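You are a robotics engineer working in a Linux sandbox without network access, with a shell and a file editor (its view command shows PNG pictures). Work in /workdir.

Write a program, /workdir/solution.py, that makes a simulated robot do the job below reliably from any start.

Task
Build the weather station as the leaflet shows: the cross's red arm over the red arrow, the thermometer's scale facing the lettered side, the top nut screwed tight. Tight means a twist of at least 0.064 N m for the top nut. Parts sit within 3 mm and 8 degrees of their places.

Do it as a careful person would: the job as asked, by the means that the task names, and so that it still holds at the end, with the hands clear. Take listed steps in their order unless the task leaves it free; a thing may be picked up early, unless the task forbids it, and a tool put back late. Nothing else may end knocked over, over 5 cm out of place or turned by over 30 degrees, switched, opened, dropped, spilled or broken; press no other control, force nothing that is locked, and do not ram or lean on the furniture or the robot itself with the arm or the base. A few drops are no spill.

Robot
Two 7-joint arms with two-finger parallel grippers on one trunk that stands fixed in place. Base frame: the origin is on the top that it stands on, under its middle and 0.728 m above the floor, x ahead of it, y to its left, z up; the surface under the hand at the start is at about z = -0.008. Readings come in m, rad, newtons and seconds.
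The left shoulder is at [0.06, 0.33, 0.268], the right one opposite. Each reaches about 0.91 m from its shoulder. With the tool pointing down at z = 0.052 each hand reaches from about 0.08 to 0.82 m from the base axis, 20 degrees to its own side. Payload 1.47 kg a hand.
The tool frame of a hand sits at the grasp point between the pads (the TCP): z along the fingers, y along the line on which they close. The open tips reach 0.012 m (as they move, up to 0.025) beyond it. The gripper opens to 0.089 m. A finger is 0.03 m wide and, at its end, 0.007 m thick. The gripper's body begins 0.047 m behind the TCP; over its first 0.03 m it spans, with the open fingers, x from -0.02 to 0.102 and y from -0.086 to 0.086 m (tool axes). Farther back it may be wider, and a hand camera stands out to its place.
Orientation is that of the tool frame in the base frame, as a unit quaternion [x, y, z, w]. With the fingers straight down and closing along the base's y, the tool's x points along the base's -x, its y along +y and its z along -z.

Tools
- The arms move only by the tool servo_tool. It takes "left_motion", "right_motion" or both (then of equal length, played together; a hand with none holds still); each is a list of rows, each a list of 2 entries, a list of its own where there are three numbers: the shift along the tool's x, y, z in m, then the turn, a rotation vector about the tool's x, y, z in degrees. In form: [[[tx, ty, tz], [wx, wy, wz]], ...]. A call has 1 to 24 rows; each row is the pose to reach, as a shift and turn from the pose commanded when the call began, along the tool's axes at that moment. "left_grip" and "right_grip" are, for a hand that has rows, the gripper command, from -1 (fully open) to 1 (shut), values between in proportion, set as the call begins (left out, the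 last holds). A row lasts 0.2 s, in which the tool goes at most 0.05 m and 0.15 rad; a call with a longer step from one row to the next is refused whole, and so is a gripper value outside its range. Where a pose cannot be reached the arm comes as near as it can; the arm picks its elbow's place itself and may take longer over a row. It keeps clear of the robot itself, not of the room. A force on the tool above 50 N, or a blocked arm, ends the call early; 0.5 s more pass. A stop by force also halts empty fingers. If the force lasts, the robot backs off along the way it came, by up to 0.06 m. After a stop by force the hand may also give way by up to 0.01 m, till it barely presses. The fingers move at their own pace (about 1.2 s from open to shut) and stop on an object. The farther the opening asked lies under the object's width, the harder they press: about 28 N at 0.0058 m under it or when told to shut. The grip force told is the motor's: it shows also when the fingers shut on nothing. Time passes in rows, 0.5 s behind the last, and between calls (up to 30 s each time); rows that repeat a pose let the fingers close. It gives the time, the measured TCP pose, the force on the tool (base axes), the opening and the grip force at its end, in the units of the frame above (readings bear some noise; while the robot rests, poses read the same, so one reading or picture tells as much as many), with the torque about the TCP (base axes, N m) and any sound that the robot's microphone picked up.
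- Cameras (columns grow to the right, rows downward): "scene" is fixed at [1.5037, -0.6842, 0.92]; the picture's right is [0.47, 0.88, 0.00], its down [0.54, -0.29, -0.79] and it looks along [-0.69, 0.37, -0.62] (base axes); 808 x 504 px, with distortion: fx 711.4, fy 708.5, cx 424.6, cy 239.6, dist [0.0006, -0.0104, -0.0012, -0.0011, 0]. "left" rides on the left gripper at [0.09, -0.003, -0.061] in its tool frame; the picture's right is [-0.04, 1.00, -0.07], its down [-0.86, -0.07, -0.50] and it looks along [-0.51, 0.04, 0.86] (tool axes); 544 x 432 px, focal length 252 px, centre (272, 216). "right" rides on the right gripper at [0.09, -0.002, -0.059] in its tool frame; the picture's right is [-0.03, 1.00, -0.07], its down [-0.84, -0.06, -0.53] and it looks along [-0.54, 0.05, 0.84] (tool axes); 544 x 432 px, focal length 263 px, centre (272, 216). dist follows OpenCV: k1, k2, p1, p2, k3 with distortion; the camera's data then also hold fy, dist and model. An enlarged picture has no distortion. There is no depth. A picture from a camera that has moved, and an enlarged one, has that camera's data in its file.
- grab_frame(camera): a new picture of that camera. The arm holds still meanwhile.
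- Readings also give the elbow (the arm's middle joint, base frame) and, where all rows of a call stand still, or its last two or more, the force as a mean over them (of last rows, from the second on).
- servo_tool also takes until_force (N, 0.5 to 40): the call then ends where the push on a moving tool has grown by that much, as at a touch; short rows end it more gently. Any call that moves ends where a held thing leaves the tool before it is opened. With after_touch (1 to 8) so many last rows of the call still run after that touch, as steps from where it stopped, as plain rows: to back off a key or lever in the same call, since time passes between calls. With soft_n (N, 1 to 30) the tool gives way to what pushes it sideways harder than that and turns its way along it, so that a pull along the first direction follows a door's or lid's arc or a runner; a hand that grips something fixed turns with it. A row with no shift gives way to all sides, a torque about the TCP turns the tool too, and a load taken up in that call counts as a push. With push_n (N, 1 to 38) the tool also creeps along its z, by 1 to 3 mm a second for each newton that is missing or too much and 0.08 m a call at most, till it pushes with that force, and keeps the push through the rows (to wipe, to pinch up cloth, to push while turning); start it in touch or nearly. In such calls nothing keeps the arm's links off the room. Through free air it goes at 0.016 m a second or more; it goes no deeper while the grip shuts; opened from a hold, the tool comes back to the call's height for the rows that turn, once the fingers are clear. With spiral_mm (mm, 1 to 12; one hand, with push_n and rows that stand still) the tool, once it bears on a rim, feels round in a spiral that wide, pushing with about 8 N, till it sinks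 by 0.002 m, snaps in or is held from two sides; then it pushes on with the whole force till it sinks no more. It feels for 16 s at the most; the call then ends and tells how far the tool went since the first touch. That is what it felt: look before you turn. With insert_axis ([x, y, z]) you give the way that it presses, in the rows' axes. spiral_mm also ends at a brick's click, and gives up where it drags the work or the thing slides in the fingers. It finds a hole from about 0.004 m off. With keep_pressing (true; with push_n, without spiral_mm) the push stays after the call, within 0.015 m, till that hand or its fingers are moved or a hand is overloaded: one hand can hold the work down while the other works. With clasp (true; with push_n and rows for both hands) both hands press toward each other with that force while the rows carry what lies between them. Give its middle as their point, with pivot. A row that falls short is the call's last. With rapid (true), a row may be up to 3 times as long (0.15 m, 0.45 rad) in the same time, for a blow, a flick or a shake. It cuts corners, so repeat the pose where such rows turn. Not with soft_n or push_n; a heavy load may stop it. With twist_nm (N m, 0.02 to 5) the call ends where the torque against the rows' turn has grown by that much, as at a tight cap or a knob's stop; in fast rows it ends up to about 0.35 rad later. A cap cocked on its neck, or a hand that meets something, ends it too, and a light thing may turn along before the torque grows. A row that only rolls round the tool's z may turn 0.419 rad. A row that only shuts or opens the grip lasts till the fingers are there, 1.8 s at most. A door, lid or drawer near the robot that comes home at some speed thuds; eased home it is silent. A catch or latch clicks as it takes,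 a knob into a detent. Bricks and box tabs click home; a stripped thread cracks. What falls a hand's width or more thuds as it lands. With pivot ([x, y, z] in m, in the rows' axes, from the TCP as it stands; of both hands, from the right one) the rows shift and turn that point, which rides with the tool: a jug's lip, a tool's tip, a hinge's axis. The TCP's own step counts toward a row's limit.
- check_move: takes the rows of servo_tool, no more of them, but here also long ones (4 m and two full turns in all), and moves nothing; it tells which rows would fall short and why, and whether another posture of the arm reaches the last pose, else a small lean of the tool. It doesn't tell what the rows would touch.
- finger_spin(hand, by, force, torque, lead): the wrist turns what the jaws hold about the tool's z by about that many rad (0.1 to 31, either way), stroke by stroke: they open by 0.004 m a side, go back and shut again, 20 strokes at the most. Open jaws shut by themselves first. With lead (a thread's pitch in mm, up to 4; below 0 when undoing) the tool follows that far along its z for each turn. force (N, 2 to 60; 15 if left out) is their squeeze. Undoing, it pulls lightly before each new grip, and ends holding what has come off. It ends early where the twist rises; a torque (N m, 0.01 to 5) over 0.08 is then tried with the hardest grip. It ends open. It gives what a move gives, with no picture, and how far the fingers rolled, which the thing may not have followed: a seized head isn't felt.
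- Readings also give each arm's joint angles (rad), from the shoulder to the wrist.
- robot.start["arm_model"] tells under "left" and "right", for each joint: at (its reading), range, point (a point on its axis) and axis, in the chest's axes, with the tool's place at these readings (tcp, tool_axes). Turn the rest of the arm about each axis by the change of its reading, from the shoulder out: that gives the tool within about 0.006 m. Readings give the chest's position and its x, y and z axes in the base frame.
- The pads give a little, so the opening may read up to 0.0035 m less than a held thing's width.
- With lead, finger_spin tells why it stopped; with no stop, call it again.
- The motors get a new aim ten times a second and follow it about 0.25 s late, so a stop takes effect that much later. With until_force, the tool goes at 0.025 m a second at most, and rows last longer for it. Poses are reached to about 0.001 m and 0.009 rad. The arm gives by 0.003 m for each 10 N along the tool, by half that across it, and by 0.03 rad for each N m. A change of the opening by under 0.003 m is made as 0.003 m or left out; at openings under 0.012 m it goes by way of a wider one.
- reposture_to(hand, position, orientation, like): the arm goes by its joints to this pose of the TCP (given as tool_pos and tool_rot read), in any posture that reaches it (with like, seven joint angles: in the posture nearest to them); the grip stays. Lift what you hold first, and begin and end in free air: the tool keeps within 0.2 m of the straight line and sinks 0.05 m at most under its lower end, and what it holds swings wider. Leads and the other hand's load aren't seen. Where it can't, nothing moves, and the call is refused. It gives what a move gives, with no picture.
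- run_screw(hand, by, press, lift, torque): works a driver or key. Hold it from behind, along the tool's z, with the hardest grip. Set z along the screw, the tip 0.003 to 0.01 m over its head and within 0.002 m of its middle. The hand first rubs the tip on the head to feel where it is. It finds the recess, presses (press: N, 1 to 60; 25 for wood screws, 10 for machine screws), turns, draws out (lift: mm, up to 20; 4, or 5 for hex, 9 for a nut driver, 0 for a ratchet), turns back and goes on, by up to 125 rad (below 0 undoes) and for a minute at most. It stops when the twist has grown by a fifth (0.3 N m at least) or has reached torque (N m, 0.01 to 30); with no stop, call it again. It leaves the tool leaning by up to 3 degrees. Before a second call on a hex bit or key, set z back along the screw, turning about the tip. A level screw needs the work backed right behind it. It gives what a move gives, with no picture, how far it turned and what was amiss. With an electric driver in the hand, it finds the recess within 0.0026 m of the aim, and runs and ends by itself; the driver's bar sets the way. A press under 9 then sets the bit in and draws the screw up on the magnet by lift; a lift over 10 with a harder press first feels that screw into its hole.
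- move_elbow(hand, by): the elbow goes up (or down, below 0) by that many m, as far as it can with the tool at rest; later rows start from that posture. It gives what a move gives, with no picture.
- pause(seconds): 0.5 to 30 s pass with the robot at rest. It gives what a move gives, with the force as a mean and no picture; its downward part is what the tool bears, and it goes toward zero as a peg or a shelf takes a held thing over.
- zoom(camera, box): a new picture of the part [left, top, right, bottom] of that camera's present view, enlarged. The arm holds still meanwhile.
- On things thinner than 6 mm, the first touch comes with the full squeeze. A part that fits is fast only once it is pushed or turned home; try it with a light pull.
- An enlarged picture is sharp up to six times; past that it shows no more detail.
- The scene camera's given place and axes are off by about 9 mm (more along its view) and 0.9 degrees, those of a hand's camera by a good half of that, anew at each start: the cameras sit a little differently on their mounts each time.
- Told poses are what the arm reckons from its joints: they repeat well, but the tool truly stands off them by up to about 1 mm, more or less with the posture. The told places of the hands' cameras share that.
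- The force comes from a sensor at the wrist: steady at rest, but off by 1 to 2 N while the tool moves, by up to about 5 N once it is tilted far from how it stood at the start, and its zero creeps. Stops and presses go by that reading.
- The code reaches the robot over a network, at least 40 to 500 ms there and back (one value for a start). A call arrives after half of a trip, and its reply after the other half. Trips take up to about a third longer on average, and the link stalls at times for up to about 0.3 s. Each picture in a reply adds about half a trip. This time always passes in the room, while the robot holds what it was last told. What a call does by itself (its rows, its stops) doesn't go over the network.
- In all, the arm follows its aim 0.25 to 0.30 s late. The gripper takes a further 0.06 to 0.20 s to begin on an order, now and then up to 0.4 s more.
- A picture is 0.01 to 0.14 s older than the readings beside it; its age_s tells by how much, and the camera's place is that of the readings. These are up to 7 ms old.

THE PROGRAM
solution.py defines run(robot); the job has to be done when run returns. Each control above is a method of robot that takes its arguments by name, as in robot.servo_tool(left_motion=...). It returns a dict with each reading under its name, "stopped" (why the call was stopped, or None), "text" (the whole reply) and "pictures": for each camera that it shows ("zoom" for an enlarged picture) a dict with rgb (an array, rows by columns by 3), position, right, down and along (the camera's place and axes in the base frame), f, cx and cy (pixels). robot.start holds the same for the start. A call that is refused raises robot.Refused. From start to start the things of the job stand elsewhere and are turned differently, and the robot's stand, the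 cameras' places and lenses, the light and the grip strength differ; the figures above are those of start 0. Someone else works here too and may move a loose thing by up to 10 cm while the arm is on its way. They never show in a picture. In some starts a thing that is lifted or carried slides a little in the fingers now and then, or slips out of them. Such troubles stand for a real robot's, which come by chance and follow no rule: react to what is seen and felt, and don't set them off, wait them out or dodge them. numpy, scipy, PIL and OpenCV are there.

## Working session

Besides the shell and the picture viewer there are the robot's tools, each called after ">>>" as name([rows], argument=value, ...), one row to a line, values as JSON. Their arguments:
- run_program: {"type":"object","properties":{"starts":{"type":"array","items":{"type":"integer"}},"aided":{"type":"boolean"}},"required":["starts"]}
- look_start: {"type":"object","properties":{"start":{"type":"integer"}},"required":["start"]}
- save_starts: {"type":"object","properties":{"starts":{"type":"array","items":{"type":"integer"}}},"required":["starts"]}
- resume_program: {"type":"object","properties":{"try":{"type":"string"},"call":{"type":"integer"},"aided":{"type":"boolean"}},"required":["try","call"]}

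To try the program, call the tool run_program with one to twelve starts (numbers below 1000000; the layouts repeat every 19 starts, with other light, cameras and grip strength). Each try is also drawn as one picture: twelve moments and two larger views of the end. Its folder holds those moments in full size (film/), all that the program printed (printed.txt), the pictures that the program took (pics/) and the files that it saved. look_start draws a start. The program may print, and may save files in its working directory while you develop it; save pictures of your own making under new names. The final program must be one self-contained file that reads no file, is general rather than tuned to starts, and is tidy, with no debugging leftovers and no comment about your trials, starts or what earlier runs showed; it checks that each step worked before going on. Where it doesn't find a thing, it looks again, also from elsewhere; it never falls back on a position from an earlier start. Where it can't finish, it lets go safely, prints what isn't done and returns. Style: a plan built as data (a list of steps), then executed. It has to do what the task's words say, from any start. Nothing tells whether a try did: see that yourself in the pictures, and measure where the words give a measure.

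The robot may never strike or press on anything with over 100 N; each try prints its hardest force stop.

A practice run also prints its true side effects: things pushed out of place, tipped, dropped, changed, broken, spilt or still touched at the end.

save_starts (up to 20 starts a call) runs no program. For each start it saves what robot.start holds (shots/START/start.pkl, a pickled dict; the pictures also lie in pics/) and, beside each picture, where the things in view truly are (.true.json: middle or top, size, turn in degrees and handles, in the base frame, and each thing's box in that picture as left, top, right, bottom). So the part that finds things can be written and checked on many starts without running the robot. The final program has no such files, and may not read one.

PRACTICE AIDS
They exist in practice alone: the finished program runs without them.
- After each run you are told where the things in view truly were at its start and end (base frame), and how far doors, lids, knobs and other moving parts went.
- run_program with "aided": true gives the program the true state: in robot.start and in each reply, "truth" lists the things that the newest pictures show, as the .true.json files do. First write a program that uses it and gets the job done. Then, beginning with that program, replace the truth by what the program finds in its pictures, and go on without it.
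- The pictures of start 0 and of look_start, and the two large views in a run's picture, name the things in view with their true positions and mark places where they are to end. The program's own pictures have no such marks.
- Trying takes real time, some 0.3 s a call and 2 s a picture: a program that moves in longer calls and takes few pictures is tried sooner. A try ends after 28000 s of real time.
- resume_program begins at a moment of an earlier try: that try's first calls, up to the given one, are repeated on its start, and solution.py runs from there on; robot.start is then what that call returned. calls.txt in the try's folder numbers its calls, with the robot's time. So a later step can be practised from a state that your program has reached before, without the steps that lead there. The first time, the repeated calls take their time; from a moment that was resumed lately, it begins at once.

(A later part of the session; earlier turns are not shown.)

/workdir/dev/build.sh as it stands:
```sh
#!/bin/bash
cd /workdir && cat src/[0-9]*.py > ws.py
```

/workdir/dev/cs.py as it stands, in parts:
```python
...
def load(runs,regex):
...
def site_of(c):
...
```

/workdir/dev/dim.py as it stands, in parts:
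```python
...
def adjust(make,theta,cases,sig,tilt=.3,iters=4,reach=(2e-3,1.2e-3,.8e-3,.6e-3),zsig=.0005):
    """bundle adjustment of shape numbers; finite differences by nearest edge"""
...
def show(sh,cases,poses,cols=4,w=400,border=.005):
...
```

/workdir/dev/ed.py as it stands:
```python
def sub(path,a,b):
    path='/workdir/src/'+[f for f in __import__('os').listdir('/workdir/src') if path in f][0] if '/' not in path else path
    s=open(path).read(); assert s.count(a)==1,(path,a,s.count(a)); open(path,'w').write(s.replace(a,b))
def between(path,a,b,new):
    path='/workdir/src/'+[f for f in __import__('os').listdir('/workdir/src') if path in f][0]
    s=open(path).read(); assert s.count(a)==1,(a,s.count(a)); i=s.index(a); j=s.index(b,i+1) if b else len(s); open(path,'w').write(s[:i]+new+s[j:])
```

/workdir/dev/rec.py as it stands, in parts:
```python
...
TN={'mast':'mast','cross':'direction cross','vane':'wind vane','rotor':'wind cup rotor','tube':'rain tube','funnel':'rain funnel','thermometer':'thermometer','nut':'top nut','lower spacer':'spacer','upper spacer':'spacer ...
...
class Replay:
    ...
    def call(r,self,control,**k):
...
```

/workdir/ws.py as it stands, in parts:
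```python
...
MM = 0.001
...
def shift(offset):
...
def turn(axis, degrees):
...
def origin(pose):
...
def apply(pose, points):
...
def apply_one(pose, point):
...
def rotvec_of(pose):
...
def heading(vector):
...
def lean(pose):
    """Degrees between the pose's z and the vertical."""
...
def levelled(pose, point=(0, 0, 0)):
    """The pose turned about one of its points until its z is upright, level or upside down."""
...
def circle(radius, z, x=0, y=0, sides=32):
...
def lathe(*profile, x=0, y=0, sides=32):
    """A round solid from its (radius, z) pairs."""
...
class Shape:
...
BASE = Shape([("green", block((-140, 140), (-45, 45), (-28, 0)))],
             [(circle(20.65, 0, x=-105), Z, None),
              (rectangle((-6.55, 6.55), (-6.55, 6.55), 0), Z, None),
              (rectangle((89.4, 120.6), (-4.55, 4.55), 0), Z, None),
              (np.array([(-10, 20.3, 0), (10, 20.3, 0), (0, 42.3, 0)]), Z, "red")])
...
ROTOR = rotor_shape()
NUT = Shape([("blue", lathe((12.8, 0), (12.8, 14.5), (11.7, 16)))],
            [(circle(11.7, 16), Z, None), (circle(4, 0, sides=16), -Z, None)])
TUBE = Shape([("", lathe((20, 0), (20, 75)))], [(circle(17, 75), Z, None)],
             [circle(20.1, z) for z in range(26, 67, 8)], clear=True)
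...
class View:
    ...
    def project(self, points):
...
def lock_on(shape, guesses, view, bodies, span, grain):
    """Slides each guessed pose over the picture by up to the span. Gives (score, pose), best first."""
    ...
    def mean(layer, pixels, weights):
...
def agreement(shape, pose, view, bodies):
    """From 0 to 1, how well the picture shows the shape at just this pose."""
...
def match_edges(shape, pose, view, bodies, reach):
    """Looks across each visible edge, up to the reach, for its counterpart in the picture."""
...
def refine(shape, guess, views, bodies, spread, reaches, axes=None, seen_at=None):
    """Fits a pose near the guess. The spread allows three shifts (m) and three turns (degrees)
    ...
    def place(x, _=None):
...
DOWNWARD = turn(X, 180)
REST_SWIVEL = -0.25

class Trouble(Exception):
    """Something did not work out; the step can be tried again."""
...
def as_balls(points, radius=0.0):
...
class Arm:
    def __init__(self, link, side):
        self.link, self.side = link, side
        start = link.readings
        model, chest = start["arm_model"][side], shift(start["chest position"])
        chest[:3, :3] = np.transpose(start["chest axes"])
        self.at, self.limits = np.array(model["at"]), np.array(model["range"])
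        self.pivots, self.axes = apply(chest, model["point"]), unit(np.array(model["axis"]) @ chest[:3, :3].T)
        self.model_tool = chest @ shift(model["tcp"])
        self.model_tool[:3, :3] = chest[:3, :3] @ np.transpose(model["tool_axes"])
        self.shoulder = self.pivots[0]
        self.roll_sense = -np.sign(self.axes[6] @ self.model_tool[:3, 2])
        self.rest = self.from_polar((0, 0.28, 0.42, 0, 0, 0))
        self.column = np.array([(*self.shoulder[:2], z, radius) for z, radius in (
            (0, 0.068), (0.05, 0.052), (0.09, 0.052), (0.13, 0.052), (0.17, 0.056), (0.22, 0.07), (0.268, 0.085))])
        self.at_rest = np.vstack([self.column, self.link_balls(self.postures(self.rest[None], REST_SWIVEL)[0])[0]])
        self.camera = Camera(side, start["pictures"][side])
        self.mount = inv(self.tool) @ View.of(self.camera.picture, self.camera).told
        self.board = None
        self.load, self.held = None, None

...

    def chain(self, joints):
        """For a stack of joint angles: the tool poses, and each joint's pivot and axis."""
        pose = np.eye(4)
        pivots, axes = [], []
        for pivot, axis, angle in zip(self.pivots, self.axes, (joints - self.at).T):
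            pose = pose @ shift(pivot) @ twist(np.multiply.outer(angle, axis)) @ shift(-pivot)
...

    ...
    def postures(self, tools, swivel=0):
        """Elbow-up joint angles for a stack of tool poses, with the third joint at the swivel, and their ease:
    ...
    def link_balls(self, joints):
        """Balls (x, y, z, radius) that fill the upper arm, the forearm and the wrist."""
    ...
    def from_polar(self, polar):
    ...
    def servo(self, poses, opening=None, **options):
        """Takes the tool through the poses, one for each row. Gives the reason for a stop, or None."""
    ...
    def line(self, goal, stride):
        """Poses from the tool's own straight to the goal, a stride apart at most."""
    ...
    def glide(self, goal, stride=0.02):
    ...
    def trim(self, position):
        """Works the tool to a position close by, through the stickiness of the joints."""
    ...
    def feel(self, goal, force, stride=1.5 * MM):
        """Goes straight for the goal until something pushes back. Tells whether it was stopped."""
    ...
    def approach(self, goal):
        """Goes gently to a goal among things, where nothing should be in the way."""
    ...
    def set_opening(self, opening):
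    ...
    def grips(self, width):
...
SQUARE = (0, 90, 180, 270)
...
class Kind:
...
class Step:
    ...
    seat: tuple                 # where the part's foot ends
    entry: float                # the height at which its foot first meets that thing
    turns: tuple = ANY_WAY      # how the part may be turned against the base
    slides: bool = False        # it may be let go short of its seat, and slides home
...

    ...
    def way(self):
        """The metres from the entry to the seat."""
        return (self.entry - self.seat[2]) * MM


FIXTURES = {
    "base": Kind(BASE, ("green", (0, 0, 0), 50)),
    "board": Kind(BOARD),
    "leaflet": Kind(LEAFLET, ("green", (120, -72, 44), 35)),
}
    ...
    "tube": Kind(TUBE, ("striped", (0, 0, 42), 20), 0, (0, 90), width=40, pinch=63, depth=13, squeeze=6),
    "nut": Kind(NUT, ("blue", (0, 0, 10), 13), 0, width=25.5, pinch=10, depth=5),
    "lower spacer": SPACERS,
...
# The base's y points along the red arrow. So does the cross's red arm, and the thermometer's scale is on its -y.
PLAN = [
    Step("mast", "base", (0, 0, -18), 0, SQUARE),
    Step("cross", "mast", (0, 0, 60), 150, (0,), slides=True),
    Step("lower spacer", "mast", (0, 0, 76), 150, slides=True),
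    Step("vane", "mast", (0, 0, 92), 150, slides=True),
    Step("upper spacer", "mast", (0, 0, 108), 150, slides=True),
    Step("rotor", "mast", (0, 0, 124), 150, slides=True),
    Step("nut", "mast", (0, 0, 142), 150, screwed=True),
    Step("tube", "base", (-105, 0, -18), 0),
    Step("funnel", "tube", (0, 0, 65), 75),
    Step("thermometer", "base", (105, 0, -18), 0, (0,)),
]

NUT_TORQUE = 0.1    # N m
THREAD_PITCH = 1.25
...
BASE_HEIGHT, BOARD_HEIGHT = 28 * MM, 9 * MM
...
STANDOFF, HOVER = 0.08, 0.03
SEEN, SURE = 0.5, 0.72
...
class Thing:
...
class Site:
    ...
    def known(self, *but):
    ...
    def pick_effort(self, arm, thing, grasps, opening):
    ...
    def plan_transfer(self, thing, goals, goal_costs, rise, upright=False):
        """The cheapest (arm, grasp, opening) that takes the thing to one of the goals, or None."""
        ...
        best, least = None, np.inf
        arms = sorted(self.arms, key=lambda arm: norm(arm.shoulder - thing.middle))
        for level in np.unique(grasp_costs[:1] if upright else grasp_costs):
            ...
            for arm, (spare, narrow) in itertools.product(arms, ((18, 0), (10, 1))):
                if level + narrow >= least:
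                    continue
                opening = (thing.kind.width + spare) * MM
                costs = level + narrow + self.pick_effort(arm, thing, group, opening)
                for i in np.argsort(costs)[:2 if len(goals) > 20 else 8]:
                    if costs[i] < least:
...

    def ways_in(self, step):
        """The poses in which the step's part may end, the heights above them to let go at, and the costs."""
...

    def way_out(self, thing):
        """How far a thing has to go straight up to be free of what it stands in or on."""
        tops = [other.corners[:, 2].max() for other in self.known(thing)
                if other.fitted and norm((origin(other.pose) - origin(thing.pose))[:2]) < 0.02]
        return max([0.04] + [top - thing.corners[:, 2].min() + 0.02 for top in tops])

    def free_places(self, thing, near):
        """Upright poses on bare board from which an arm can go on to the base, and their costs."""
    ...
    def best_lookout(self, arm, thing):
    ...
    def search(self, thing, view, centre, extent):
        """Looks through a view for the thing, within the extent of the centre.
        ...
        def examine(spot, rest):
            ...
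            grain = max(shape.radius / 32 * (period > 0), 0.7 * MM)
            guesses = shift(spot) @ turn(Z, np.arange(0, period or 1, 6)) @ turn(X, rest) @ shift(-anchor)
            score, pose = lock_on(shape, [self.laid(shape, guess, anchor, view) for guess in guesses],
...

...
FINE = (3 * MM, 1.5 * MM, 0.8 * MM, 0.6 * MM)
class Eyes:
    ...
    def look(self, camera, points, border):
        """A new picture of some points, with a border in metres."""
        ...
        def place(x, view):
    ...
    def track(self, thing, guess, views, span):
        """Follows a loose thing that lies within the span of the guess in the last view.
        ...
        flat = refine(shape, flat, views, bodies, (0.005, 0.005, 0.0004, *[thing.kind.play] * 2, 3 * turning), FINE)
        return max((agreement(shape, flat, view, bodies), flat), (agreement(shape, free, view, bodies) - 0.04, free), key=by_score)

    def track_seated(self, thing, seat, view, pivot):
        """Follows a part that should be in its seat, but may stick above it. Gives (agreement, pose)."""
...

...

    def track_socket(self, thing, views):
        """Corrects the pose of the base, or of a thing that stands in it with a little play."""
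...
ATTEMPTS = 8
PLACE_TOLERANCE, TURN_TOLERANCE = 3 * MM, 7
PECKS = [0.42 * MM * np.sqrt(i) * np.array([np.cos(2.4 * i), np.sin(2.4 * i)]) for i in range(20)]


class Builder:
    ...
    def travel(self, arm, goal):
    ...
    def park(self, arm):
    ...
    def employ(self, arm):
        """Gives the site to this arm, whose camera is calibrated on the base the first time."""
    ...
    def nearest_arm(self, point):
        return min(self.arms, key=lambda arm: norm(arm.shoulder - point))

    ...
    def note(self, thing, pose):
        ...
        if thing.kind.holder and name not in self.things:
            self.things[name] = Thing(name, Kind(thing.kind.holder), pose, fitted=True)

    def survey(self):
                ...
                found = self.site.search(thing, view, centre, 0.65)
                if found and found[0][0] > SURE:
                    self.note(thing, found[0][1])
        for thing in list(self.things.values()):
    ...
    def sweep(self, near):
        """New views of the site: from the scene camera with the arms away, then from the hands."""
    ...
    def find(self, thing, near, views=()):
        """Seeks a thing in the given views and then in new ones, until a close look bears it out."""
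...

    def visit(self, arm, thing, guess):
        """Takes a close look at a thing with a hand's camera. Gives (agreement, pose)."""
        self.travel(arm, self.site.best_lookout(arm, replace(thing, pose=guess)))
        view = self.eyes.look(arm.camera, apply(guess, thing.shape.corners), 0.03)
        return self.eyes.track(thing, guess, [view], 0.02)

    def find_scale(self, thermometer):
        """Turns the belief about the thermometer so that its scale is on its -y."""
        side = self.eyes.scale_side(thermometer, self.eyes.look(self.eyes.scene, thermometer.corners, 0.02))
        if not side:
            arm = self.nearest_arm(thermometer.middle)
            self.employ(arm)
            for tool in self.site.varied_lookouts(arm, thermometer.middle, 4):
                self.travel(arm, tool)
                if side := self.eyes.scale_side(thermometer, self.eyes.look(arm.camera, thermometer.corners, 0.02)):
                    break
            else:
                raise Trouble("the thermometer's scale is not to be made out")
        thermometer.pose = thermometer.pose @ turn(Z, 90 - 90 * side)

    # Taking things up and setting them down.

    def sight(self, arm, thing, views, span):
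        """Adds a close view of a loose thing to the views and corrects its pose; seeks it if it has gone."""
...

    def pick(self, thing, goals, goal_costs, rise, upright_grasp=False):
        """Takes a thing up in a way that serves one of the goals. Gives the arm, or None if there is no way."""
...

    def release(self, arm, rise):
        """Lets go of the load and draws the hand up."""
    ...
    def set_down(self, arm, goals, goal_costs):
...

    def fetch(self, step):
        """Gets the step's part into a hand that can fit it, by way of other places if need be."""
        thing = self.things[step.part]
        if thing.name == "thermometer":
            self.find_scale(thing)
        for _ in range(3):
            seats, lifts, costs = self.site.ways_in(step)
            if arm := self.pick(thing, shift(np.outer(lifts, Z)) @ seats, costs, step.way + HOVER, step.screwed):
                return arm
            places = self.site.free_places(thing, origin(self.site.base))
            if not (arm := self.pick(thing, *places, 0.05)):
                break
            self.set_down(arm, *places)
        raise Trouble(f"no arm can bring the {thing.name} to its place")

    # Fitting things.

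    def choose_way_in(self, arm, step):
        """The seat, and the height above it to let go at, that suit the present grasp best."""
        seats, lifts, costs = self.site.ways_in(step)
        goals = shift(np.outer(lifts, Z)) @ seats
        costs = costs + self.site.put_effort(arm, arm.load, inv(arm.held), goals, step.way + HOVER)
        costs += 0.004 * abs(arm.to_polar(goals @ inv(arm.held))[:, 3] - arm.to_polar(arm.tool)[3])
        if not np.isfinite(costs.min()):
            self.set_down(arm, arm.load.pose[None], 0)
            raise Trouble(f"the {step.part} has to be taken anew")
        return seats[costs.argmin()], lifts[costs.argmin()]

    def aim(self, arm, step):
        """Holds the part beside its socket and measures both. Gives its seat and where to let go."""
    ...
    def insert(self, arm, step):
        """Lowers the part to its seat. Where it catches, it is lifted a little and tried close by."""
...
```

View /workdir/dev/v.png

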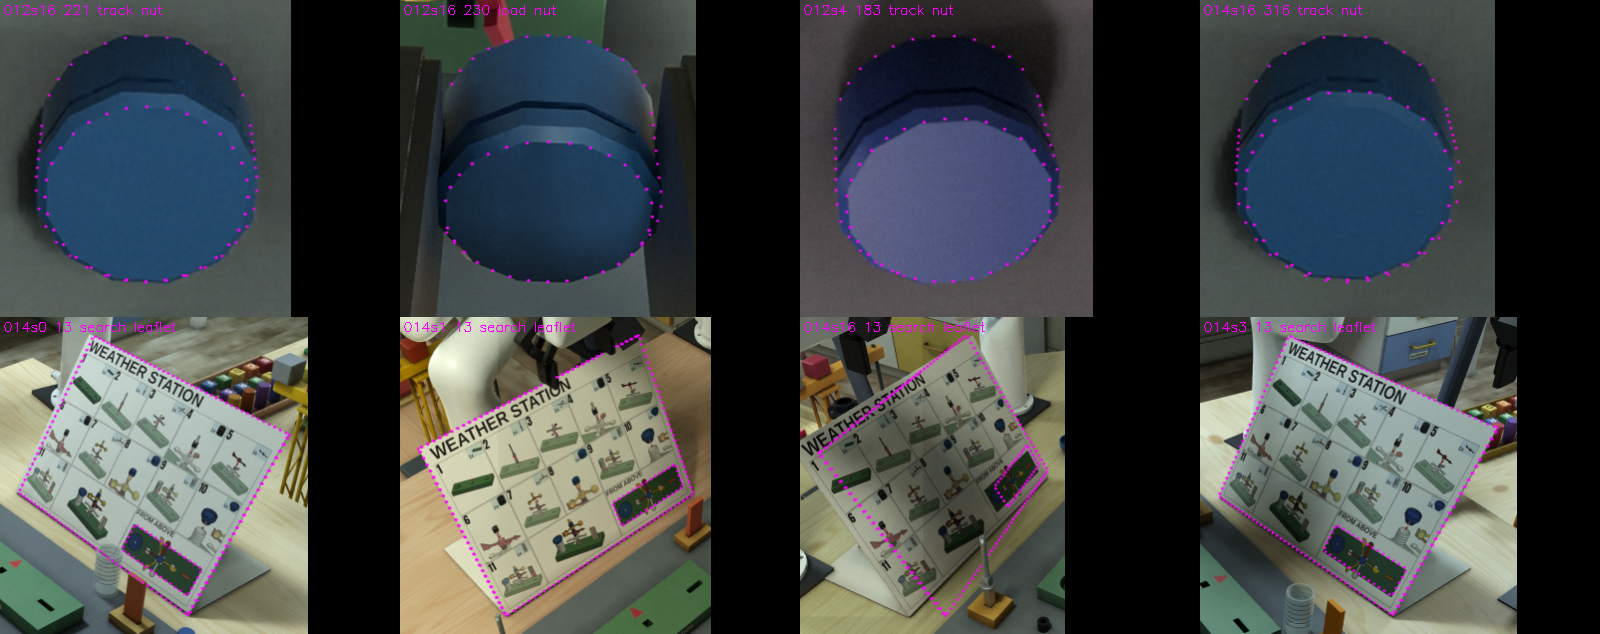

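```bash
cd /workdir/dev && cat > /tmp/t.py <<'E'
import sys; sys.path.insert(0,'/workdir/dev')
from dim import *
C=[c for c in load('014*,012*','(track|load) nut') if int(c['tag'].split()[0])<330]
def make(t):
    return Shape([("blue", lathe((t[0], 0), (t[0], t[1]), (t[2], 16),sides=12))],[(circle(t[2], 16,sides=12), Z, None),(circle(t[0], t[1],sides=12), Z, None)])
th=[13,14.7,11.9]; sh=make(th)
for c in C:
    v=c['views'][0 if c['kind']=='load' else -1]; P0=c['guess']; R=[]
    for a in range(0,30,5):
        P=lock_on(sh,[P0@turn(Z,a)],v,c['bodies'],.006,.0003)[0][1]
        P=refine(sh,P,[v],c['bodies'],(.003,.003,.0004,.3,.3,5),FINE[1:]); m=match_edges(sh,P,v,c['bodies'],.0006); r=((m[0].project(apply(P,m[1]))-m[2])*m[3]).sum(1)
        R.append((np.mean((abs(r)<1.2e-4)*m[4]),P))
    print(c['label'],[round(r[0],2) for r in R]); c['pose']=max(R,key=by_score)[1]
th,P=adjust(make,th,C,[.3,.5,.5],reach=(1e-3,.8e-3,.6e-3,.6e-3))
show(make(th),C[:8],P[:8],4,300,.002)
E
python3 /tmp/t.py
```

```text
012s16 221 track nut [np.float32(0.81), np.float32(0.78), np.float32(0.61), np.float32(0.46), np.float32(0.84), np.float32(0.84)]
012s16 223 track nut [np.float32(0.83), np.float32(0.87), np.float32(0.52), np.float32(0.52), np.float32(0.78), np.float32(0.82)]
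012s16 230 load nut [np.float32(0.86), np.float32(0.85), np.float32(0.76), np.float32(0.35), np.float32(0.84), np.float32(0.87)]
012s4 181 track nut [np.float32(0.45), np.float32(0.55), np.float32(0.69), np.float32(0.68), np.float32(0.66), np.float32(0.56)]
012s4 183 track nut [np.float32(0.6), np.float32(0.74), np.float32(0.86), np.float32(0.85), np.float32(0.85), np.float32(0.84)]
012s4 190 load nut [np.float32(0.51), np.float32(0.81), np.float32(0.87), np.float32(0.88), np.float32(0.86), np.float32(0.84)]
014s16 316 track nut [np.float32(0.79), np.float32(0.75), np.float32(0.56), np.float32(0.52), np.float32(0.77), np.float32(0.81)]
014s16 318 track nut [np.float32(0.2), np.float32(0.21), np.float32(0.33), np.float32(0.3), np.float32(0.26), np.float32(0.29)]
014s16 325 load nut [np.float32(0.74), np.float32(0.72), np.float32(0.54), np.float32(0.42), np.float32(0.71), np.float32(0.75)]
0 [13.04 14.68 11.89] 0.797
1 [13.05 14.7  11.88] 0.816
2 [13.05 14.71 11.87] 0.832
3 [13.05 14.72 11.87] 0.837
  sd [0.02 0.04 0.03] 9
```

View /workdir/dev/v.png

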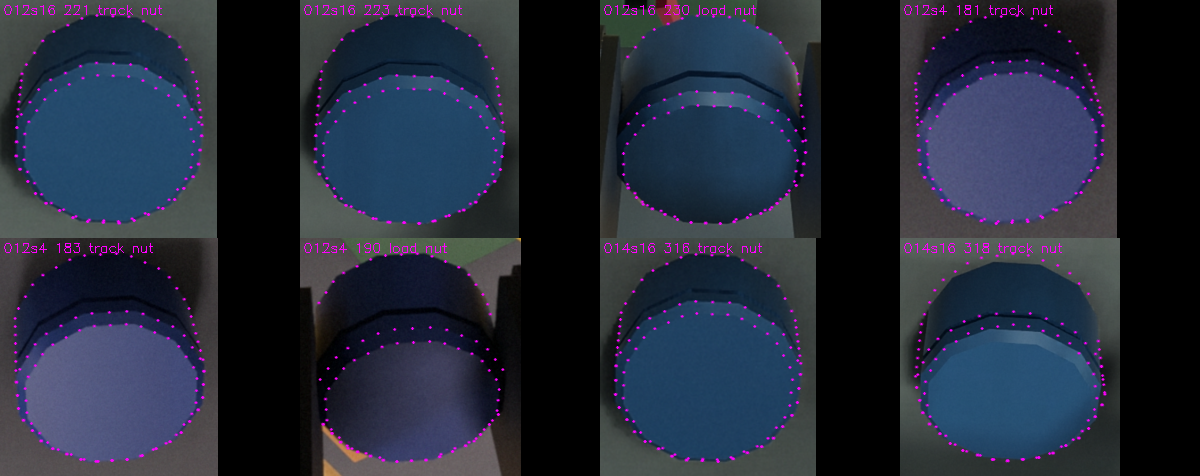

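```bash
cd /workdir/dev && cat > /tmp/e.py <<'E'
from ed import *
between('20_shapes','NUT = Shape','TUBE = Shape','''NUT = Shape([("blue", lathe((13.05, 0), (13.05, 14.7), (11.9, 16), sides=12))],
            [(circle(11.9, 16, sides=12), Z, None), (circle(13.05, 14.7, sides=12), Z, None),
             (circle(4, 0, sides=16), -Z, None)])
''')
sub('50_plan','("blue", (0, 0, 10), 13), 0, width','("blue", (0, 0, 10), 13), 30, width')
sub('50_plan','''    entry: float                # the height at which its foot first meets that thing
''','''    ledges: tuple               # the heights at which its foot may catch on the way in, from the top down
''')
sub('50_plan','''        """The metres from the entry to the seat."""
        return (self.entry - self.seat[2]) * MM
''','''        """The metres from the first ledge to the seat."""
        return (self.ledges[0] - self.seat[2]) * MM

    @property
    def free_way(self):
        """The metres above the seat from which nothing can hold the part up."""
        return (self.ledges[-1] - self.seat[2] - 4.5) * MM
''')
between('50_plan','PLAN = [','NUT_TORQUE','''PLAN = [
    Step("mast", "base", (0, 0, -18), (0,), SQUARE),
    Step("cross", "mast", (0, 0, 60), (150, 142.5, 76), (0,), slides=True),
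    Step("lower spacer", "mast", (0, 0, 76), (150, 142.5), slides=True),
    Step("vane", "mast", (0, 0, 92), (150, 142.5), slides=True),
    Step("upper spacer", "mast", (0, 0, 108), (150, 142.5), slides=True),
    Step("rotor", "mast", (0, 0, 124), (150, 142.5), slides=True),
    Step("nut", "mast", (0, 0, 142), (150,), screwed=True),
    Step("tube", "base", (-105, 0, -18), (0,)),
    Step("funnel", "tube", (0, 0, 65), (75,)),
    Step("thermometer", "base", (105, 0, -18), (0,), (0,)),
]

''')
sub('40_arm','REST_SWIVEL = -0.25','REST_SWIVEL = -0.55')
sub('40_arm','self.from_polar((0, 0.28, 0.42, 0, 0, 0))','self.from_polar((28 * np.sign(self.shoulder[1]), 0.29, 0.42, 0, 0, 0))')
sub('40_arm','''        self.at_rest = np.vstack([self.column, self.link_balls(self.postures(self.rest[None], REST_SWIVEL)[0])[0]])
''','''        self.at_rest = np.vstack([self.column, self.link_balls(self.postures(self.rest[None], REST_SWIVEL)[0])[0],
                                  as_balls(apply(self.rest, [(0.02, 0, -0.07)]), 0.115)])
''')
sub('60_site','''                if level + narrow >= least:
                    continue
                opening = (thing.kind.width + spare) * MM
                costs = level + narrow + self.pick_effort(arm, thing, group, opening)
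''','''                fixed = level + narrow + arm.reluctance(thing.middle)
                if fixed >= least:
                    continue
                opening = (thing.kind.width + spare) * MM
                costs = fixed + self.pick_effort(arm, thing, group, opening)
''')
sub('60_site','arms = sorted(self.arms, key=lambda arm: norm(arm.shoulder - thing.middle))','arms = sorted(self.arms, key=lambda arm: arm.reluctance(thing.middle))')
sub('40_arm','''    def chain(self, joints):''','''    def reluctance(self, point):
        """A cost for working at a point with this arm rather than with the other."""
        return 8 * ((point - self.shoulder)[:2] ** 2).sum() + 0.5 * (self.board is None)

    def chain(self, joints):''')
sub('60_site','np.arange(0, period or 1, 6)','np.arange(0, period or 1, 4)')
sub('60_site','''    def way_out(self, thing):''','''    def move_base(self, pose):
        """Moves the beliefs about the base and all that is built on it."""
        move = pose @ inv(self.base)
        for thing in self.known():
            if thing.fitted or thing.name == "base":
                thing.pose = move @ thing.pose

    def neighbours(self, thing):
        """The loose things and holders that stand within a finger's reach of this one."""
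        return [other for other in self.known(thing) if other.name not in FIXTURES and not other.fitted
                and norm((apply(other.pose, other.shape.cloud) - thing.middle)[:, :2], axis=1).min() < 0.06]

    def way_out(self, thing):''')
sub('60_site','''                if other.fitted and norm((origin(other.pose) - origin(thing.pose))[:2]) < 0.02]''','''                if norm((origin(other.pose) - origin(thing.pose))[:2]) < 0.02]''')
between('70_eyes','    def track_seated(self','    def track_socket','''    def track_seated(self, thing, seat, view):
        """Follows a part that should be at the height of its seat. Gives (agreement, pose)."""
        shape, bodies = thing.shape, self.site.bodies(thing)
        guesses = seat @ turn(Z, np.arange(-24, 25, 4) if thing.kind.period else [0])
        pose = lock_on(shape, list(guesses), view, bodies, 0.015, max(shape.radius / 60, 0.6 * MM))[0][1]
        pose = refine(shape, pose, [view], bodies, (0.003, 0.003, 0.0001, 1, 1, 5 * (thing.kind.period > 0)), FINE)
        return agreement(shape, pose, view, bodies), pose

    def track_load(self, arm, views):
        """Finds how the arm's upright load sits between the pads. It is taken not to have slid unless it clearly has.
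        Gives (agreement, pose in the tool's frame)."""
        kind, shape, view = arm.load.kind, arm.load.shape, views[0]
        tool = view.told @ inv(arm.mount)
        guess = tool @ arm.held
        axes = shift(apply_one(guess, Z * kind.pinch * MM)) @ turn(Z, heading(tool[:3, 1]) - 90)
        turned = lock_on(shape, list(guess @ turn(Z, np.arange(-12, 13, 2) * (kind.period > 0))), view, [], 0.003, 0.5 * MM)
        steady = refine(shape, guess, views, [], (0.002, 0.001, 0.0001, 0.5, 0.5, 8), FINE[1:], axes, turned[0][1])
        found = [(agreement(shape, steady, view, []), steady)]
        drops, swings = np.array(list(itertools.product(np.arange(-15, 7, 3) * MM, range(-20, 21, 4)))).T
        guesses = shift(np.outer(drops, Z)) @ axes @ turn(Y, swings) @ inv(axes) @ turned[0][1]
        for _, pose in lock_on(shape, list(guesses), view, [], 0.015, 0.6 * MM)[:3]:
            pose = refine(shape, pose, views, [], (0.002, 0.001, 0.002, 1, 2, 2), FINE, axes)
            found.append((agreement(shape, pose, view, []) - 0.06, pose))
        score, pose = max(found, key=by_score)
        return score, inv(tool) @ pose

''')
sub('70_eyes','agreement(shape, free, view, bodies) - 0.04','agreement(shape, free, view, bodies) - 0.06')
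E
PYTHONPATH=. python3 /tmp/e.py && cat > /tmp/e.py <<'E'
from ed import *
B='80_builder'
sub(B,'return min(self.arms, key=lambda arm: norm(arm.shoulder - point))','return min(self.arms, key=lambda arm: arm.reluctance(point))')
sub(B,'Thing(name, Kind(thing.kind.holder), pose, fitted=True)','Thing(name, Kind(thing.kind.holder), pose)')
sub(B,'''                if found and found[0][0] > SURE:
''','''                if found and (thing.name in FIXTURES or found[0][0] > SURE and lean(found[0][1]) < 10):
''')
between(B,'    def visit(self','    def find_scale','''    def visit(self, arm, thing, guess):
        """Takes a close look at a thing with a hand's camera. Gives (agreement, pose)."""
        self.travel(arm, self.site.best_lookout(arm, replace(thing, pose=guess)))
        view = self.eyes.look(arm.camera, apply(guess, thing.shape.corners), 0.03)
        return self.eyes.track(thing, guess, [view], 0.02)

    def look_round(self, arm, thing):
        """Corrects the poses of a thing's neighbours, as far as the hand's camera sees them."""
        for other in self.site.neighbours(thing):
            score, pose = self.eyes.track(other, other.pose, [self.eyes.look(arm.camera, other.corners, 0.02)], 0.015)
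            if score > SEEN:
                other.pose = pose

    def inspect(self, thing):
        """Makes sure of a thing and its neighbours by a close look; seeks it if it is not there."""
        arm = self.nearest_arm(thing.middle)
        self.employ(arm)
        score, thing.pose = self.visit(arm, thing, thing.pose)
        if score < SEEN:
            return self.find(thing, thing.middle)
        self.look_round(arm, thing)

''')
between(B,'    def pick(self','    def release','''    def grasp(self, thing, goals, goal_costs, rise, upright=False):
        """Takes hold of a thing in a way that serves one of the goals. Gives the arm, or None if there is no way."""
        plan = self.site.plan_transfer(thing, goals, goal_costs, rise, upright)
        if plan is None:
            return None
        arm, grasp, opening = plan
        self.employ(arm)
        arm.set_opening(opening)
        self.travel(arm, thing.pose @ grasp @ shift(-STANDOFF * Z))
        self.look_round(arm, thing)
        views = []
        for span, back in ((0.02, 0.035), (0.004, 0.012)):
            self.sight(arm, thing, views, span)
            if not np.isfinite(self.site.pick_effort(arm, thing, grasp[None], opening)[0]):
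                raise Trouble(f"the {thing.name} has to be taken another way")
            arm.approach(thing.pose @ grasp @ shift(-max(back, (thing.kind.depth + 12) * MM) * Z))
        thing.poor_grasps.append(arm.tool)
        arm.approach(thing.pose @ grasp)
        arm.set_opening((thing.kind.width - thing.kind.squeeze) * MM)
        if not arm.grips(thing.kind.width * MM):
            arm.set_opening(opening)
            raise Trouble(f"the jaws did not close on the {thing.name}")
        thing.poor_grasps.pop()
        arm.load, arm.held = thing, inv(grasp)
        return arm

    def lift(self, arm):
        arm.glide(shift(self.site.way_out(arm.load) * Z) @ arm.tool, 0.008)

''')
between(B,'    def fetch(self','    # Fitting things.','''    def fetch(self, step):
        """Gets hold of the step's part with a hand that can fit it, by way of other places if need be."""
        thing = self.things[step.part]
        if thing.pose is None:
            self.find(thing, origin(self.site.base))
        if thing.name == "thermometer":
            self.find_scale(thing)
        for attempt in range(4):
            seats, lifts, costs = self.site.ways_in(step)
            if arm := self.grasp(thing, shift(np.outer(lifts, Z)) @ seats, costs, step.way + HOVER, step.screwed):
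                return arm
            if attempt == 0:
                self.inspect(thing)
                continue
            places = self.site.free_places(thing, origin(self.site.base))
            if not (arm := self.grasp(thing, *places, 0.05)):
                break
            self.lift(arm)
            self.set_down(arm, *places)
        raise Trouble(f"no arm can bring the {thing.name} to its place")

''')
sub(B,'''            self.set_down(arm, arm.load.pose[None], 0)
''','''            self.set_down(arm, *self.site.free_places(arm.load, origin(arm.tool)))
''')
between(B,'    def aim(self',None,'''    def follow_base(self, arm):
        """Makes sure that the base stands where it stood; seeks it if it doesn't."""
        base = self.things["base"]
        score, pose = self.eyes.track_seated(base, base.pose, self.eyes.look(arm.camera, base.corners, 0.02))
        if score > SEEN and norm(apply(pose, BASE.corners) - base.corners, axis=1).max() < 6 * MM:
            return
        for view in self.sweep(origin(base.pose)):
            if found := self.site.search(base, view, origin(base.pose) - BASE_HEIGHT * Z, 0.2):
                self.site.move_base(levelled(found[0][1]))
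                break
        raise Trouble("the base has been moved")

    def aim(self, arm, step):
        """Holds the part beside its socket and measures both. Gives its seat and where to let go."""
        thing, socket = arm.load, self.things[step.onto]
        seat, lift = self.choose_way_in(arm, step)
        self.travel(arm, shift((step.way + HOVER) * Z) @ seat @ inv(arm.held) @ shift(0.02 * Y))
        thing.pose = arm.tool @ arm.held
        self.follow_base(arm)
        mouth = apply_one(seat, step.way * Z)
        views = [self.eyes.look(arm.camera, thing.corners, 0.012),
                 self.eyes.look(arm.camera, np.array([mouth, origin(seat), origin(thing.pose)]), 0.03)]
        arm.held = self.eyes.track_load(arm, views)[1]
        if norm(apply(arm.tool @ arm.held, [(0, 0, 0), 0.05 * Z]) - apply(thing.pose, [(0, 0, 0), 0.05 * Z]), axis=1).max() > 6 * MM:
            raise Trouble(f"the {thing.name} has moved in the fingers")
        move = self.eyes.track_socket(socket, views[1:]) @ inv(socket.pose)
        return move @ seat @ turn(Z, -heading(move[:3, 0])), lift

    def insert(self, arm, step):
        """Lowers the part to its seat. Where it catches, it is lifted a little and tried close by."""
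        seat, lift = self.aim(arm, step)
        axis = seat[:3, 2]
        end, enough = (step.way, step.way + 3 * MM) if step.screwed else (lift, max(step.free_way, lift + 2 * MM))

        def height():
            return origin(inv(seat) @ arm.tool @ arm.held)[2]

        for above in (HOVER - 0.005, 0.01):
            arm.glide(shift((step.way + above) * axis) @ seat @ inv(arm.held), 0.01)
        ledge = step.way
        for aside in PECKS:
            arm.trim(apply_one(seat, (*aside, ledge + 2.5 * MM)) - origin(arm.tool @ arm.held) + origin(arm.tool))
            arm.feel(shift((end - height() - 4 * MM * (lift == 0)) * axis) @ arm.tool, 3.5)
            ledge = height()
            if ledge < enough:
                return seat
            arm.servo([shift(2.5 * MM * axis) @ arm.tool])
        raise Trouble(f"the {step.part} did not go home")

    def screw_tight(self, arm):
        """Spins the nut down its thread. Tells whether it came tight."""
        for _ in range(5):
            reply = self.link.call("finger_spin", hand=arm.side, by=25, torque=NUT_TORQUE, lead=THREAD_PITCH)
            if reply["stopped"]:
                return "torque asked for" in reply["stopped"]
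        return False

    def check(self, arm, step, seat):
        """Looks whether the part sits where it should."""
        thing = self.things[step.part]
        view = self.eyes.look(arm.camera, apply(seat, thing.shape.corners), 0.025)
        score, pose = self.eyes.track_seated(thing, seat, view)
        off = inv(seat) @ pose
        aside = norm(apply_one(off, thing.shape.middle) - thing.shape.middle)
        sway = SWAY * (apply_one(seat, thing.shape.middle) - origin(self.site.base))[2]
        turned = abs(heading(off[:3, 0])) if len(step.turns) == 1 else 0
        if score < SEEN or aside > PLACE_TOLERANCE + sway or max(lean(off), turned) > TURN_TOLERANCE:
            raise Trouble(f"the {thing.name} does not sit in its place")
        thing.pose = pose

    def carry_out(self, step):
        thing, socket = self.things[step.part], self.things[step.onto]
        arm, seat = next((arm for arm in self.arms if arm.load), None), None
        if arm is None:
            arm = self.fetch(step)
            if step.screwed and norm(apply_one(socket.pose, step.ledges[0] * MM * Z) - origin(thing.pose)) < 0.012:
                seat = self.site.ways_in(step)[0][0]
            else:
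                self.lift(arm)
        if seat is None:
            seat = self.insert(arm, step)
        loose = step.screwed and not self.screw_tight(arm)
        self.release(arm, (apply_one(seat, (step.way + HOVER) * Z) - origin(arm.tool @ arm.held))[2])
        if loose:
            raise Trouble(f"the {thing.name} did not come tight")
        self.check(arm, step, seat)
        thing.fitted = True

    def recover(self):
        """Draws the hands clear after a trouble, and seeks what they have lost."""
        for arm in self.arms:
            lost = arm.load if arm.load and not arm.grips(arm.load.kind.width * MM) else None
            rise = min(origin(self.site.base)[2] + 0.2 - origin(arm.tool)[2], 0.13) if self.site.base is not None else 0
            if rise > 0.01:
                arm.servo(arm.line(shift(rise * Z) @ arm.tool, 0.01))
            if lost:
                arm.load = None
                self.find(lost, origin(arm.tool) * (1, 1, 0))

    def persist(self, task, *arguments):
        for attempt in range(ATTEMPTS):
            try:
                if attempt:
                    self.recover()
                task(*arguments)
                return True
            except Trouble as trouble:
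                print(f"Trouble: {trouble}")
        return False

    def stand_clear(self):
        for arm in self.arms:
            if arm.load:
                self.set_down(arm, *self.site.free_places(arm.load, origin(arm.tool)))
            self.park(arm)

    def build(self):
        if self.persist(self.survey):
            for step in PLAN:
                if not self.persist(self.carry_out, step):
                    self.persist(self.recover)
                    break
                print(f"The {step.part} is in its place.")
            self.persist(self.stand_clear)
        undone = [step.part for step in PLAN if not self.things[step.part].fitted]
        print(f"Not fitted: {', '.join(undone)}." if undone else "The weather station is built.")


def run(robot):
    Builder(robot).build()
''')
sub(B,'PLACE_TOLERANCE, TURN_TOLERANCE = 3 * MM, 7\n','PLACE_TOLERANCE, TURN_TOLERANCE = 3 * MM, 7\nSWAY = 0.02     # how far a thing that stands in the base may lean, in rad\n')
E
PYTHONPATH=. python3 /tmp/e.py; bash build.sh; cat > /tmp/t.py <<'E'
import sys; sys.path.insert(0,'/workdir/dev')
from dim import *
from rec import TN
def err(c,pose):
    sh=c['shape']; m=apply_one(pose,sh.middle); T=[t for t in c['truth'] or [] if t['name']==TN.get(c['name'])]
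    if not T: return ''
    t=min(T,key=lambda t:norm(m-t['centre'])); tc=np.array(t['centre'])
    if c['name']=='rotor': tc=tc-.013*turn(Z,t['yaw'])[:3,0]; m=apply_one(pose,(0,0,.014))
    return ((m-tc)*1e3).round(1)
class A: pass
import time
for c in load('014*','load|seated'):
    s,e=site_of(c); th=s.things[c['name']]; t=time.time()
    if c['kind']=='load':
        a=A(); a.load=th; a.held=c['held']; a.mount=c['mount']; sc,h=e.track_load(a,c['views']); tool=c['views'][0].told@inv(a.mount)
        print(c['label'],round(sc,2),((origin(h)-origin(a.held))*1e3).round(1),np.degrees(rotvec_of(h@inv(a.held))).round(1),'err',err(c,tool@h),'guess',err(c,c['guess']),round(time.time()-t,1))
    else:
        sc,p=e.track_seated(th,c['guess'],c['views'][0]); print(c['label'],round(sc,2),((apply_one(p,th.shape.middle)-apply_one(c['guess'],th.shape.middle))*1e3).round(1),err(c,p))
E
python3 /tmp/t.py; sed -n '/^def err/,/^class A/p' /tmp/t.py >> dim.py; sed -i '1a from rec import TN' dim.py
```

```text
014s0 36 load mast 0.84 [-1.8  0.1 -0. ] [-0.2 -0.4  0.5] err [-0.6 -0.4  0.4] guess [0.1 0.  0.4] 0.2
014s0 43 seated mast 0.88 [-0.2 -0.2 -0. ] [-0.5 -0.3  0.2]
014s0 56 load cross 0.82 [-0.3 -0.1 -0.1] [ 0.1 -0.4 -0.4] err [ 1.1 -0.1  0.8] guess [ 0.8 -0.   0.6] 1.3
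014s0 65 seated cross 0.85 [0.4 0.1 0. ] [1.4 0.2 0. ]
014s0 92 load lower spacer 0.84 [-0.8 -0.8 -0. ] [-0.   0.1  1.2] err [-0.7  1.3  0. ] guess [-0.2  0.3  0.6] 0.3
014s0 103 seated lower spacer 0.64 [-0.2 -0.7  0. ] [-1.3  1.1 -0.9]
014s16 68 load mast 0.89 [ 0.9  0.1 -0. ] [-0.   0.2  3.2] err [-0.5 -1.3 -0.7] guess [-0.8 -1.7 -1. ] 0.2
014s16 75 seated mast 0.88 [ 0.3 -0.6  0. ] [-1.  -1.5 -1.6]
014s16 89 load cross 0.75 [-0.3 -0.3 -0.1] [ 0.2 -0.4  0.1] err [ 0.7 -1.   1.5] guess [ 1.1 -0.7  1.2] 1.3
014s16 98 seated cross 0.8 [ 0.1 -0.1  0. ] [-0.2 -1.2 -0.3]
014s16 110 load lower spacer 0.92 [-0.2 -0.3 -0.1] [-0.1 -0.1  0.2] err [ 0.7 -1.3  1.6] guess [ 1.1 -1.   1.5] 0.4
014s16 126 seated lower spacer 0.68 [-0.1 -0.2  0. ] [ 0.  -0.7 -0.3]
014s16 141 load vane 0.9 [ 0.4 -0.3 -0.1] [ 0.1 -0.6  0.6] err [0.4 0.3 0.9] guess [-0.1  0.9  0.5] 0.4
014s16 154 seated vane 0.92 [-0.  -0.7  0. ] [-0.2 -0.1 -0.2]
014s16 168 load upper spacer 0.92 [-0.5 -0.  -0. ] [-0.   0.1  0.2] err [-0.4  0.5  0.2] guess [-0.1  0.1  0.2] 0.3
014s16 178 seated upper spacer 0.84 [ 0.4 -0.3  0. ] [-0.4 -0.1 -0.1]
014s16 190 load rotor 0.86 [-1.4  0.  -0. ] [ 0.3 -0.1  4.9] err [-0.6 -1.   0.3] guess [ 0.3 -2.2 -0.1] 0.6
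014s16 296 load rotor 0.79 [-4.  -0.6  3.1] [1.3 0.  3.2] err [-1.6 -1.3  0.3] guess [ 1.5 -4.2  2.9] 0.6
014s16 313 seated rotor 0.89 [-0.3  0.7  0. ] [-1.2 -0.9 -0.1]
014s16 325 load nut 0.92 [-0.2 -0.  -0.1] [-0.2  0.2  0.8] err [-0.1  0.5  0.3] guess [0.2 0.2 0.2] 0.3
014s16 337 seated nut 0.95 [-0.9 -0.6  0. ] [-0.3  0.2 -0.2]
014s16 352 load nut 0.7 [ 0.5 -0.4  0. ] [-0.5  0.3  1.3] err [0.1 0.4 1.3] guess [-0.7  0.2  1.8] 0.3
014s3 40 load mast 0.8 [ 0.7  0.1 -0.1] [-0.   0.7  0.5] err [ 1.   1.1 -0.2] guess [ 0.9  1.  -0.5] 0.2
014s3 49 seated mast 0.86 [0.1 0.2 0. ] [ 0.5  1.3 -0.9]
014s3 76 load cross 0.76 [-0.8 -0.6  0.2] [-0.1 -0.2 -0.2] err [1.5 0.3 1. ] guess [0.9 0.8 1.1] 0.8
014s3 85 seated cross 0.82 [ 0.4 -0.4 -0. ] [ 0.8 -0.2  0.8]
014s3 103 load lower spacer 0.91 [ 0.1  0.1 -0. ] [ 0.1  0.4 -0.3] err [0.6 0.8 0.1] guess [ 0.8  0.5 -0.1] 0.4
014s3 112 seated lower spacer 0.76 [ 0.3 -0.3  0. ] [ 0.4  0.5 -0.3]
014s3 127 load vane 0.89 [-0.1 -0.6 -0. ] [ 0.1 -0.1 -0.2] err [-0.2  0.8  1.6] guess [0.1 0.5 1.9] 0.4
014s3 172 seated vane 0.92 [-1.8  0.2  0. ] [-0.4  0.6  0.8]
```

>>> run_program(starts=[16,3,1,0], aided=true)

```text
start 16: the program ran to its end; ended at 812 s after 370 calls; force stops 0; side effects: wx tube is still touched; picture: runs/015_start16/film.png
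truly, at the start (base frame, m): mast middle [0.422, -0.208, 0.079], turned -89.0 degrees; direction cross middle [0.449, -0.351, 0.008], turned 47.0 degrees; spacer middle [0.507, -0.192, 0.008], turned -74.0 degrees; wind vane middle [0.662, -0.316, 0.013], turned 71.0 degrees; spacer middle [0.46, 0.221, 0.008], turned 68.0 degrees; wind cup rotor middle [0.609, 0.334, 0.013], turned 109.0 degrees; rain tube middle [0.365, 0.353, 0.037], turned -106.0 degrees; rain funnel middle [0.289, 0.248, 0.006], turned -102.0 degrees; thermometer middle [0.415, 0.187, 0.049], turned -89.0 degrees; top nut middle [0.601, 0.137, 0.008], turned -31.0 degrees; leaflet middle [0.211, -0.072, 0.123], turned 93.0 degrees; weather station base middle [0.508, -0.006, 0.014], turned 91.0 degrees; grey work board middle [0.528, -0.006, 0.005], turned 91.0 degrees; orange t-shirt middle [0.286, 0.582, 0.001], its own corners (two of the hem, then the upper outer ends) [[0.256, 0.691, 0.004], [0.332, 0.691, -0.002], [0.352, 0.613, 0.0], [0.222, 0.61, 0.001]], the middle of its top edge [0.279, 0.693, 0.0], 28% lying open
truly, at the end (base frame, m): mast middle [0.508, -0.006, 0.085], turned -92.0 degrees; direction cross middle [0.508, -0.006, 0.078], turned 89.0 degrees; spacer middle [0.508, -0.006, 0.093], turned -60.0 degrees; wind vane middle [0.508, -0.005, 0.114], turned 104.0 degrees; spacer middle [0.508, -0.006, 0.125], turned 37.0 degrees; wind cup rotor middle [0.514, 0.008, 0.147], turned 68.0 degrees; rain tube middle [0.478, -0.11, 0.22], turned -120.0 degrees; rain funnel middle [0.289, 0.248, 0.006], turned -102.0 degrees; thermometer middle [0.415, 0.187, 0.049], turned -89.0 degrees; top nut middle [0.508, -0.006, 0.159], turned -46.0 degrees; weather station base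 middle [0.508, -0.006, 0.014], turned 91.0 degrees; grey work board middle [0.528, -0.006, 0.005], turned 91.0 degrees; leaflet middle [0.211, -0.072, 0.123], turned 93.0 degrees
7 placed; 16 troubles; Not fitted: tube, funnel, thermometer.

start 3: the program ran to its end; ended at 1496 s after 714 calls; force stops 0; side effects: none; picture: runs/015_start3/film.png
truly, at the start (base frame, m): mast middle [0.371, -0.204, 0.086], turned 178.0 degrees; direction cross middle [0.312, -0.372, 0.015], turned -133.0 degrees; spacer middle [0.402, -0.161, 0.015], turned 122.0 degrees; wind vane middle [0.549, -0.426, 0.02], turned -34.0 degrees; spacer middle [0.338, 0.25, 0.006], turned 129.0 degrees; wind cup rotor middle [0.685, 0.348, 0.02], turned -18.0 degrees; rain tube middle [0.438, 0.121, 0.044], turned -79.0 degrees; rain funnel middle [0.618, 0.182, 0.022], turned -42.0 degrees; thermometer middle [0.438, 0.185, 0.056], turned -100.0 degrees; top nut middle [0.571, 0.414, 0.006], turned -115.0 degrees; leaflet middle [0.197, -0.021, 0.13], turned 88.0 degrees; weather station base middle [0.494, -0.022, 0.021], turned 80.0 degrees; grey work board middle [0.513, -0.025, 0.012], turned 80.0 degrees
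truly, at the end (base frame, m): mast middle [0.493, -0.022, 0.092], turned 166.0 degrees; direction cross middle [0.493, -0.022, 0.085], turned 76.0 degrees; spacer middle [0.493, -0.022, 0.132], turned 125.0 degrees; wind vane middle [0.494, -0.022, 0.121], turned -3.0 degrees; spacer middle [0.493, -0.022, 0.1], turned 132.0 degrees; wind cup rotor middle [0.5, -0.035, 0.154], turned -58.0 degrees; rain tube middle [0.475, -0.124, 0.054], turned -87.0 degrees; rain funnel middle [0.475, -0.124, 0.097], turned -39.0 degrees; thermometer middle [0.509, 0.064, 0.067], turned 82.0 degrees; top nut middle [0.493, -0.022, 0.166], turned -164.0 degrees; orange t-shirt middle [0.385, 0.597, 0.008], its own corners (two of the hem, then the upper outer ends) [[0.376, 0.71, 0.011], [0.45, 0.696, 0.005], [0.455, 0.615, 0.007], [0.327, 0.636, 0.008]], the middle of its top edge [0.399, 0.707, 0.007], 28% lying open
9 placed; 12 troubles; Not fitted: thermometer.

start 1: the program ran to its end; ended at 937 s after 461 calls; force stops 0; side effects: none; picture: runs/015_start1/film.png
truly, at the start (base frame, m): mast middle [0.4, -0.563, 0.081], turned -100.0 degrees; direction cross middle [0.376, -0.703, 0.01], turned -112.0 degrees; spacer middle [0.501, -0.54, 0.01], turned 14.0 degrees; wind vane middle [0.63, -0.64, 0.015], turned 67.0 degrees; spacer middle [0.648, -0.301, 0.01], turned 79.0 degrees; wind cup rotor middle [0.674, 0.008, 0.016], turned -10.0 degrees; rain tube middle [0.452, 0.084, 0.031], turned -63.0 degrees; rain funnel middle [0.438, -0.022, 0.018], turned 75.0 degrees; thermometer middle [0.418, -0.169, 0.051], turned -93.0 degrees; top nut middle [0.654, -0.118, 0.01], turned -143.0 degrees; leaflet middle [0.229, -0.285, 0.126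], turned 85.0 degrees; weather station base middle [0.499, -0.368, 0.016], turned 87.0 degrees; grey work board middle [0.519, -0.369, 0.008], turned 87.0 degrees; orange t-shirt middle [0.314, 0.233, 0.004], its own corners (two of the hem, then the upper outer ends) [[0.292, 0.344, 0.007], [0.367, 0.339, 0.001], [0.382, 0.26, 0.002], [0.253, 0.265, 0.004]], the middle of its top edge [0.315, 0.344, 0.002], 28% lying open
truly, at the end (base frame, m): mast middle [0.499, -0.368, 0.087], turned -4.0 degrees; direction cross middle [0.499, -0.368, 0.08], turned 86.0 degrees; spacer middle [0.499, -0.368, 0.128], turned 41.0 degrees; wind vane middle [0.499, -0.367, 0.117], turned 89.0 degrees; spacer middle [0.499, -0.368, 0.096], turned 71.0 degrees; wind cup rotor middle [0.508, -0.379, 0.15], turned -49.0 degrees; rain tube middle [0.357, -0.523, 0.022], turned 111.0 degrees; rain funnel middle [0.438, -0.022, 0.018], turned 75.0 degrees; thermometer middle [0.418, -0.169, 0.051], turned -93.0 degrees; top nut middle [0.499, -0.368, 0.161], turned -169.0 degrees; leaflet middle [0.229, -0.285, 0.126], turned 85.0 degrees
7 placed; 10 troubles; Not fitted: tube, funnel, thermometer.

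start 0: the program ran to its end; ended at 403 s after 227 calls; force stops 0; side effects: none; picture: runs/015_start0/film.png
truly, at the start (base frame, m): mast middle [0.3, -0.055, 0.08], turned -178.0 degrees; direction cross middle [0.16, -0.079, 0.009], turned -135.0 degrees; spacer middle [0.447, -0.205, 0.009], turned 130.0 degrees; wind vane middle [0.27, -0.307, 0.014], turned 173.0 degrees; spacer middle [0.697, -0.17, 0.009], turned -159.0 degrees; wind cup rotor middle [0.897, -0.17, 0.015], turned -44.0 degrees; rain tube middle [0.599, 0.026, 0.038], turned 50.0 degrees; rain funnel middle [0.769, -0.042, 0.016], turned 95.0 degrees; thermometer middle [0.689, 0.009, 0.05], turned -169.0 degrees; top nut middle [0.751, 0.063, 0.009], turned -95.0 degrees; leaflet middle [0.48, 0.171, 0.125], turned 9.0 degrees; weather station base middle [0.512, -0.111, 0.015], turned 9.0 degrees; grey work board middle [0.515, -0.131, 0.006], turned 9.0 degrees
truly, at the end (base frame, m): mast middle [0.512, -0.111, 0.086], turned -171.0 degrees; direction cross middle [0.512, -0.111, 0.079], turned 9.0 degrees; spacer middle [0.512, -0.111, 0.127], turned 146.0 degrees; wind vane middle [0.512, -0.111, 0.116], turned -156.0 degrees; spacer middle [0.512, -0.111, 0.095], turned -150.0 degrees; wind cup rotor middle [0.897, -0.17, 0.015], turned -44.0 degrees; rain tube middle [0.599, 0.026, 0.038], turned 50.0 degrees; rain funnel middle [0.769, -0.042, 0.016], turned 95.0 degrees; thermometer middle [0.689, 0.009, 0.05], turned -169.0 degrees; top nut middle [0.751, 0.063, 0.009], turned -95.0 degrees; toy crane crank middle [0.443, 0.617, 0.17], turned to -0.0 degrees (shut 0.0, open 720.0); toy crane jib middle [0.457, 0.579, 0.137], turned to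 0.0 degrees (shut 0.0, open 90.0)
truly, parts that move: toy crane crank turns from 0 (shut) to 720 (open) degrees: -0 at the start, -0 to -0 on the way, -0 at the end; toy crane jib turns from 0 (shut) to 90 (open) degrees: 0 at the start, 0 to 0 on the way, 0 at the end
5 placed; 11 troubles; Not fitted: rotor, nut, tube, funnel, thermometer.
```

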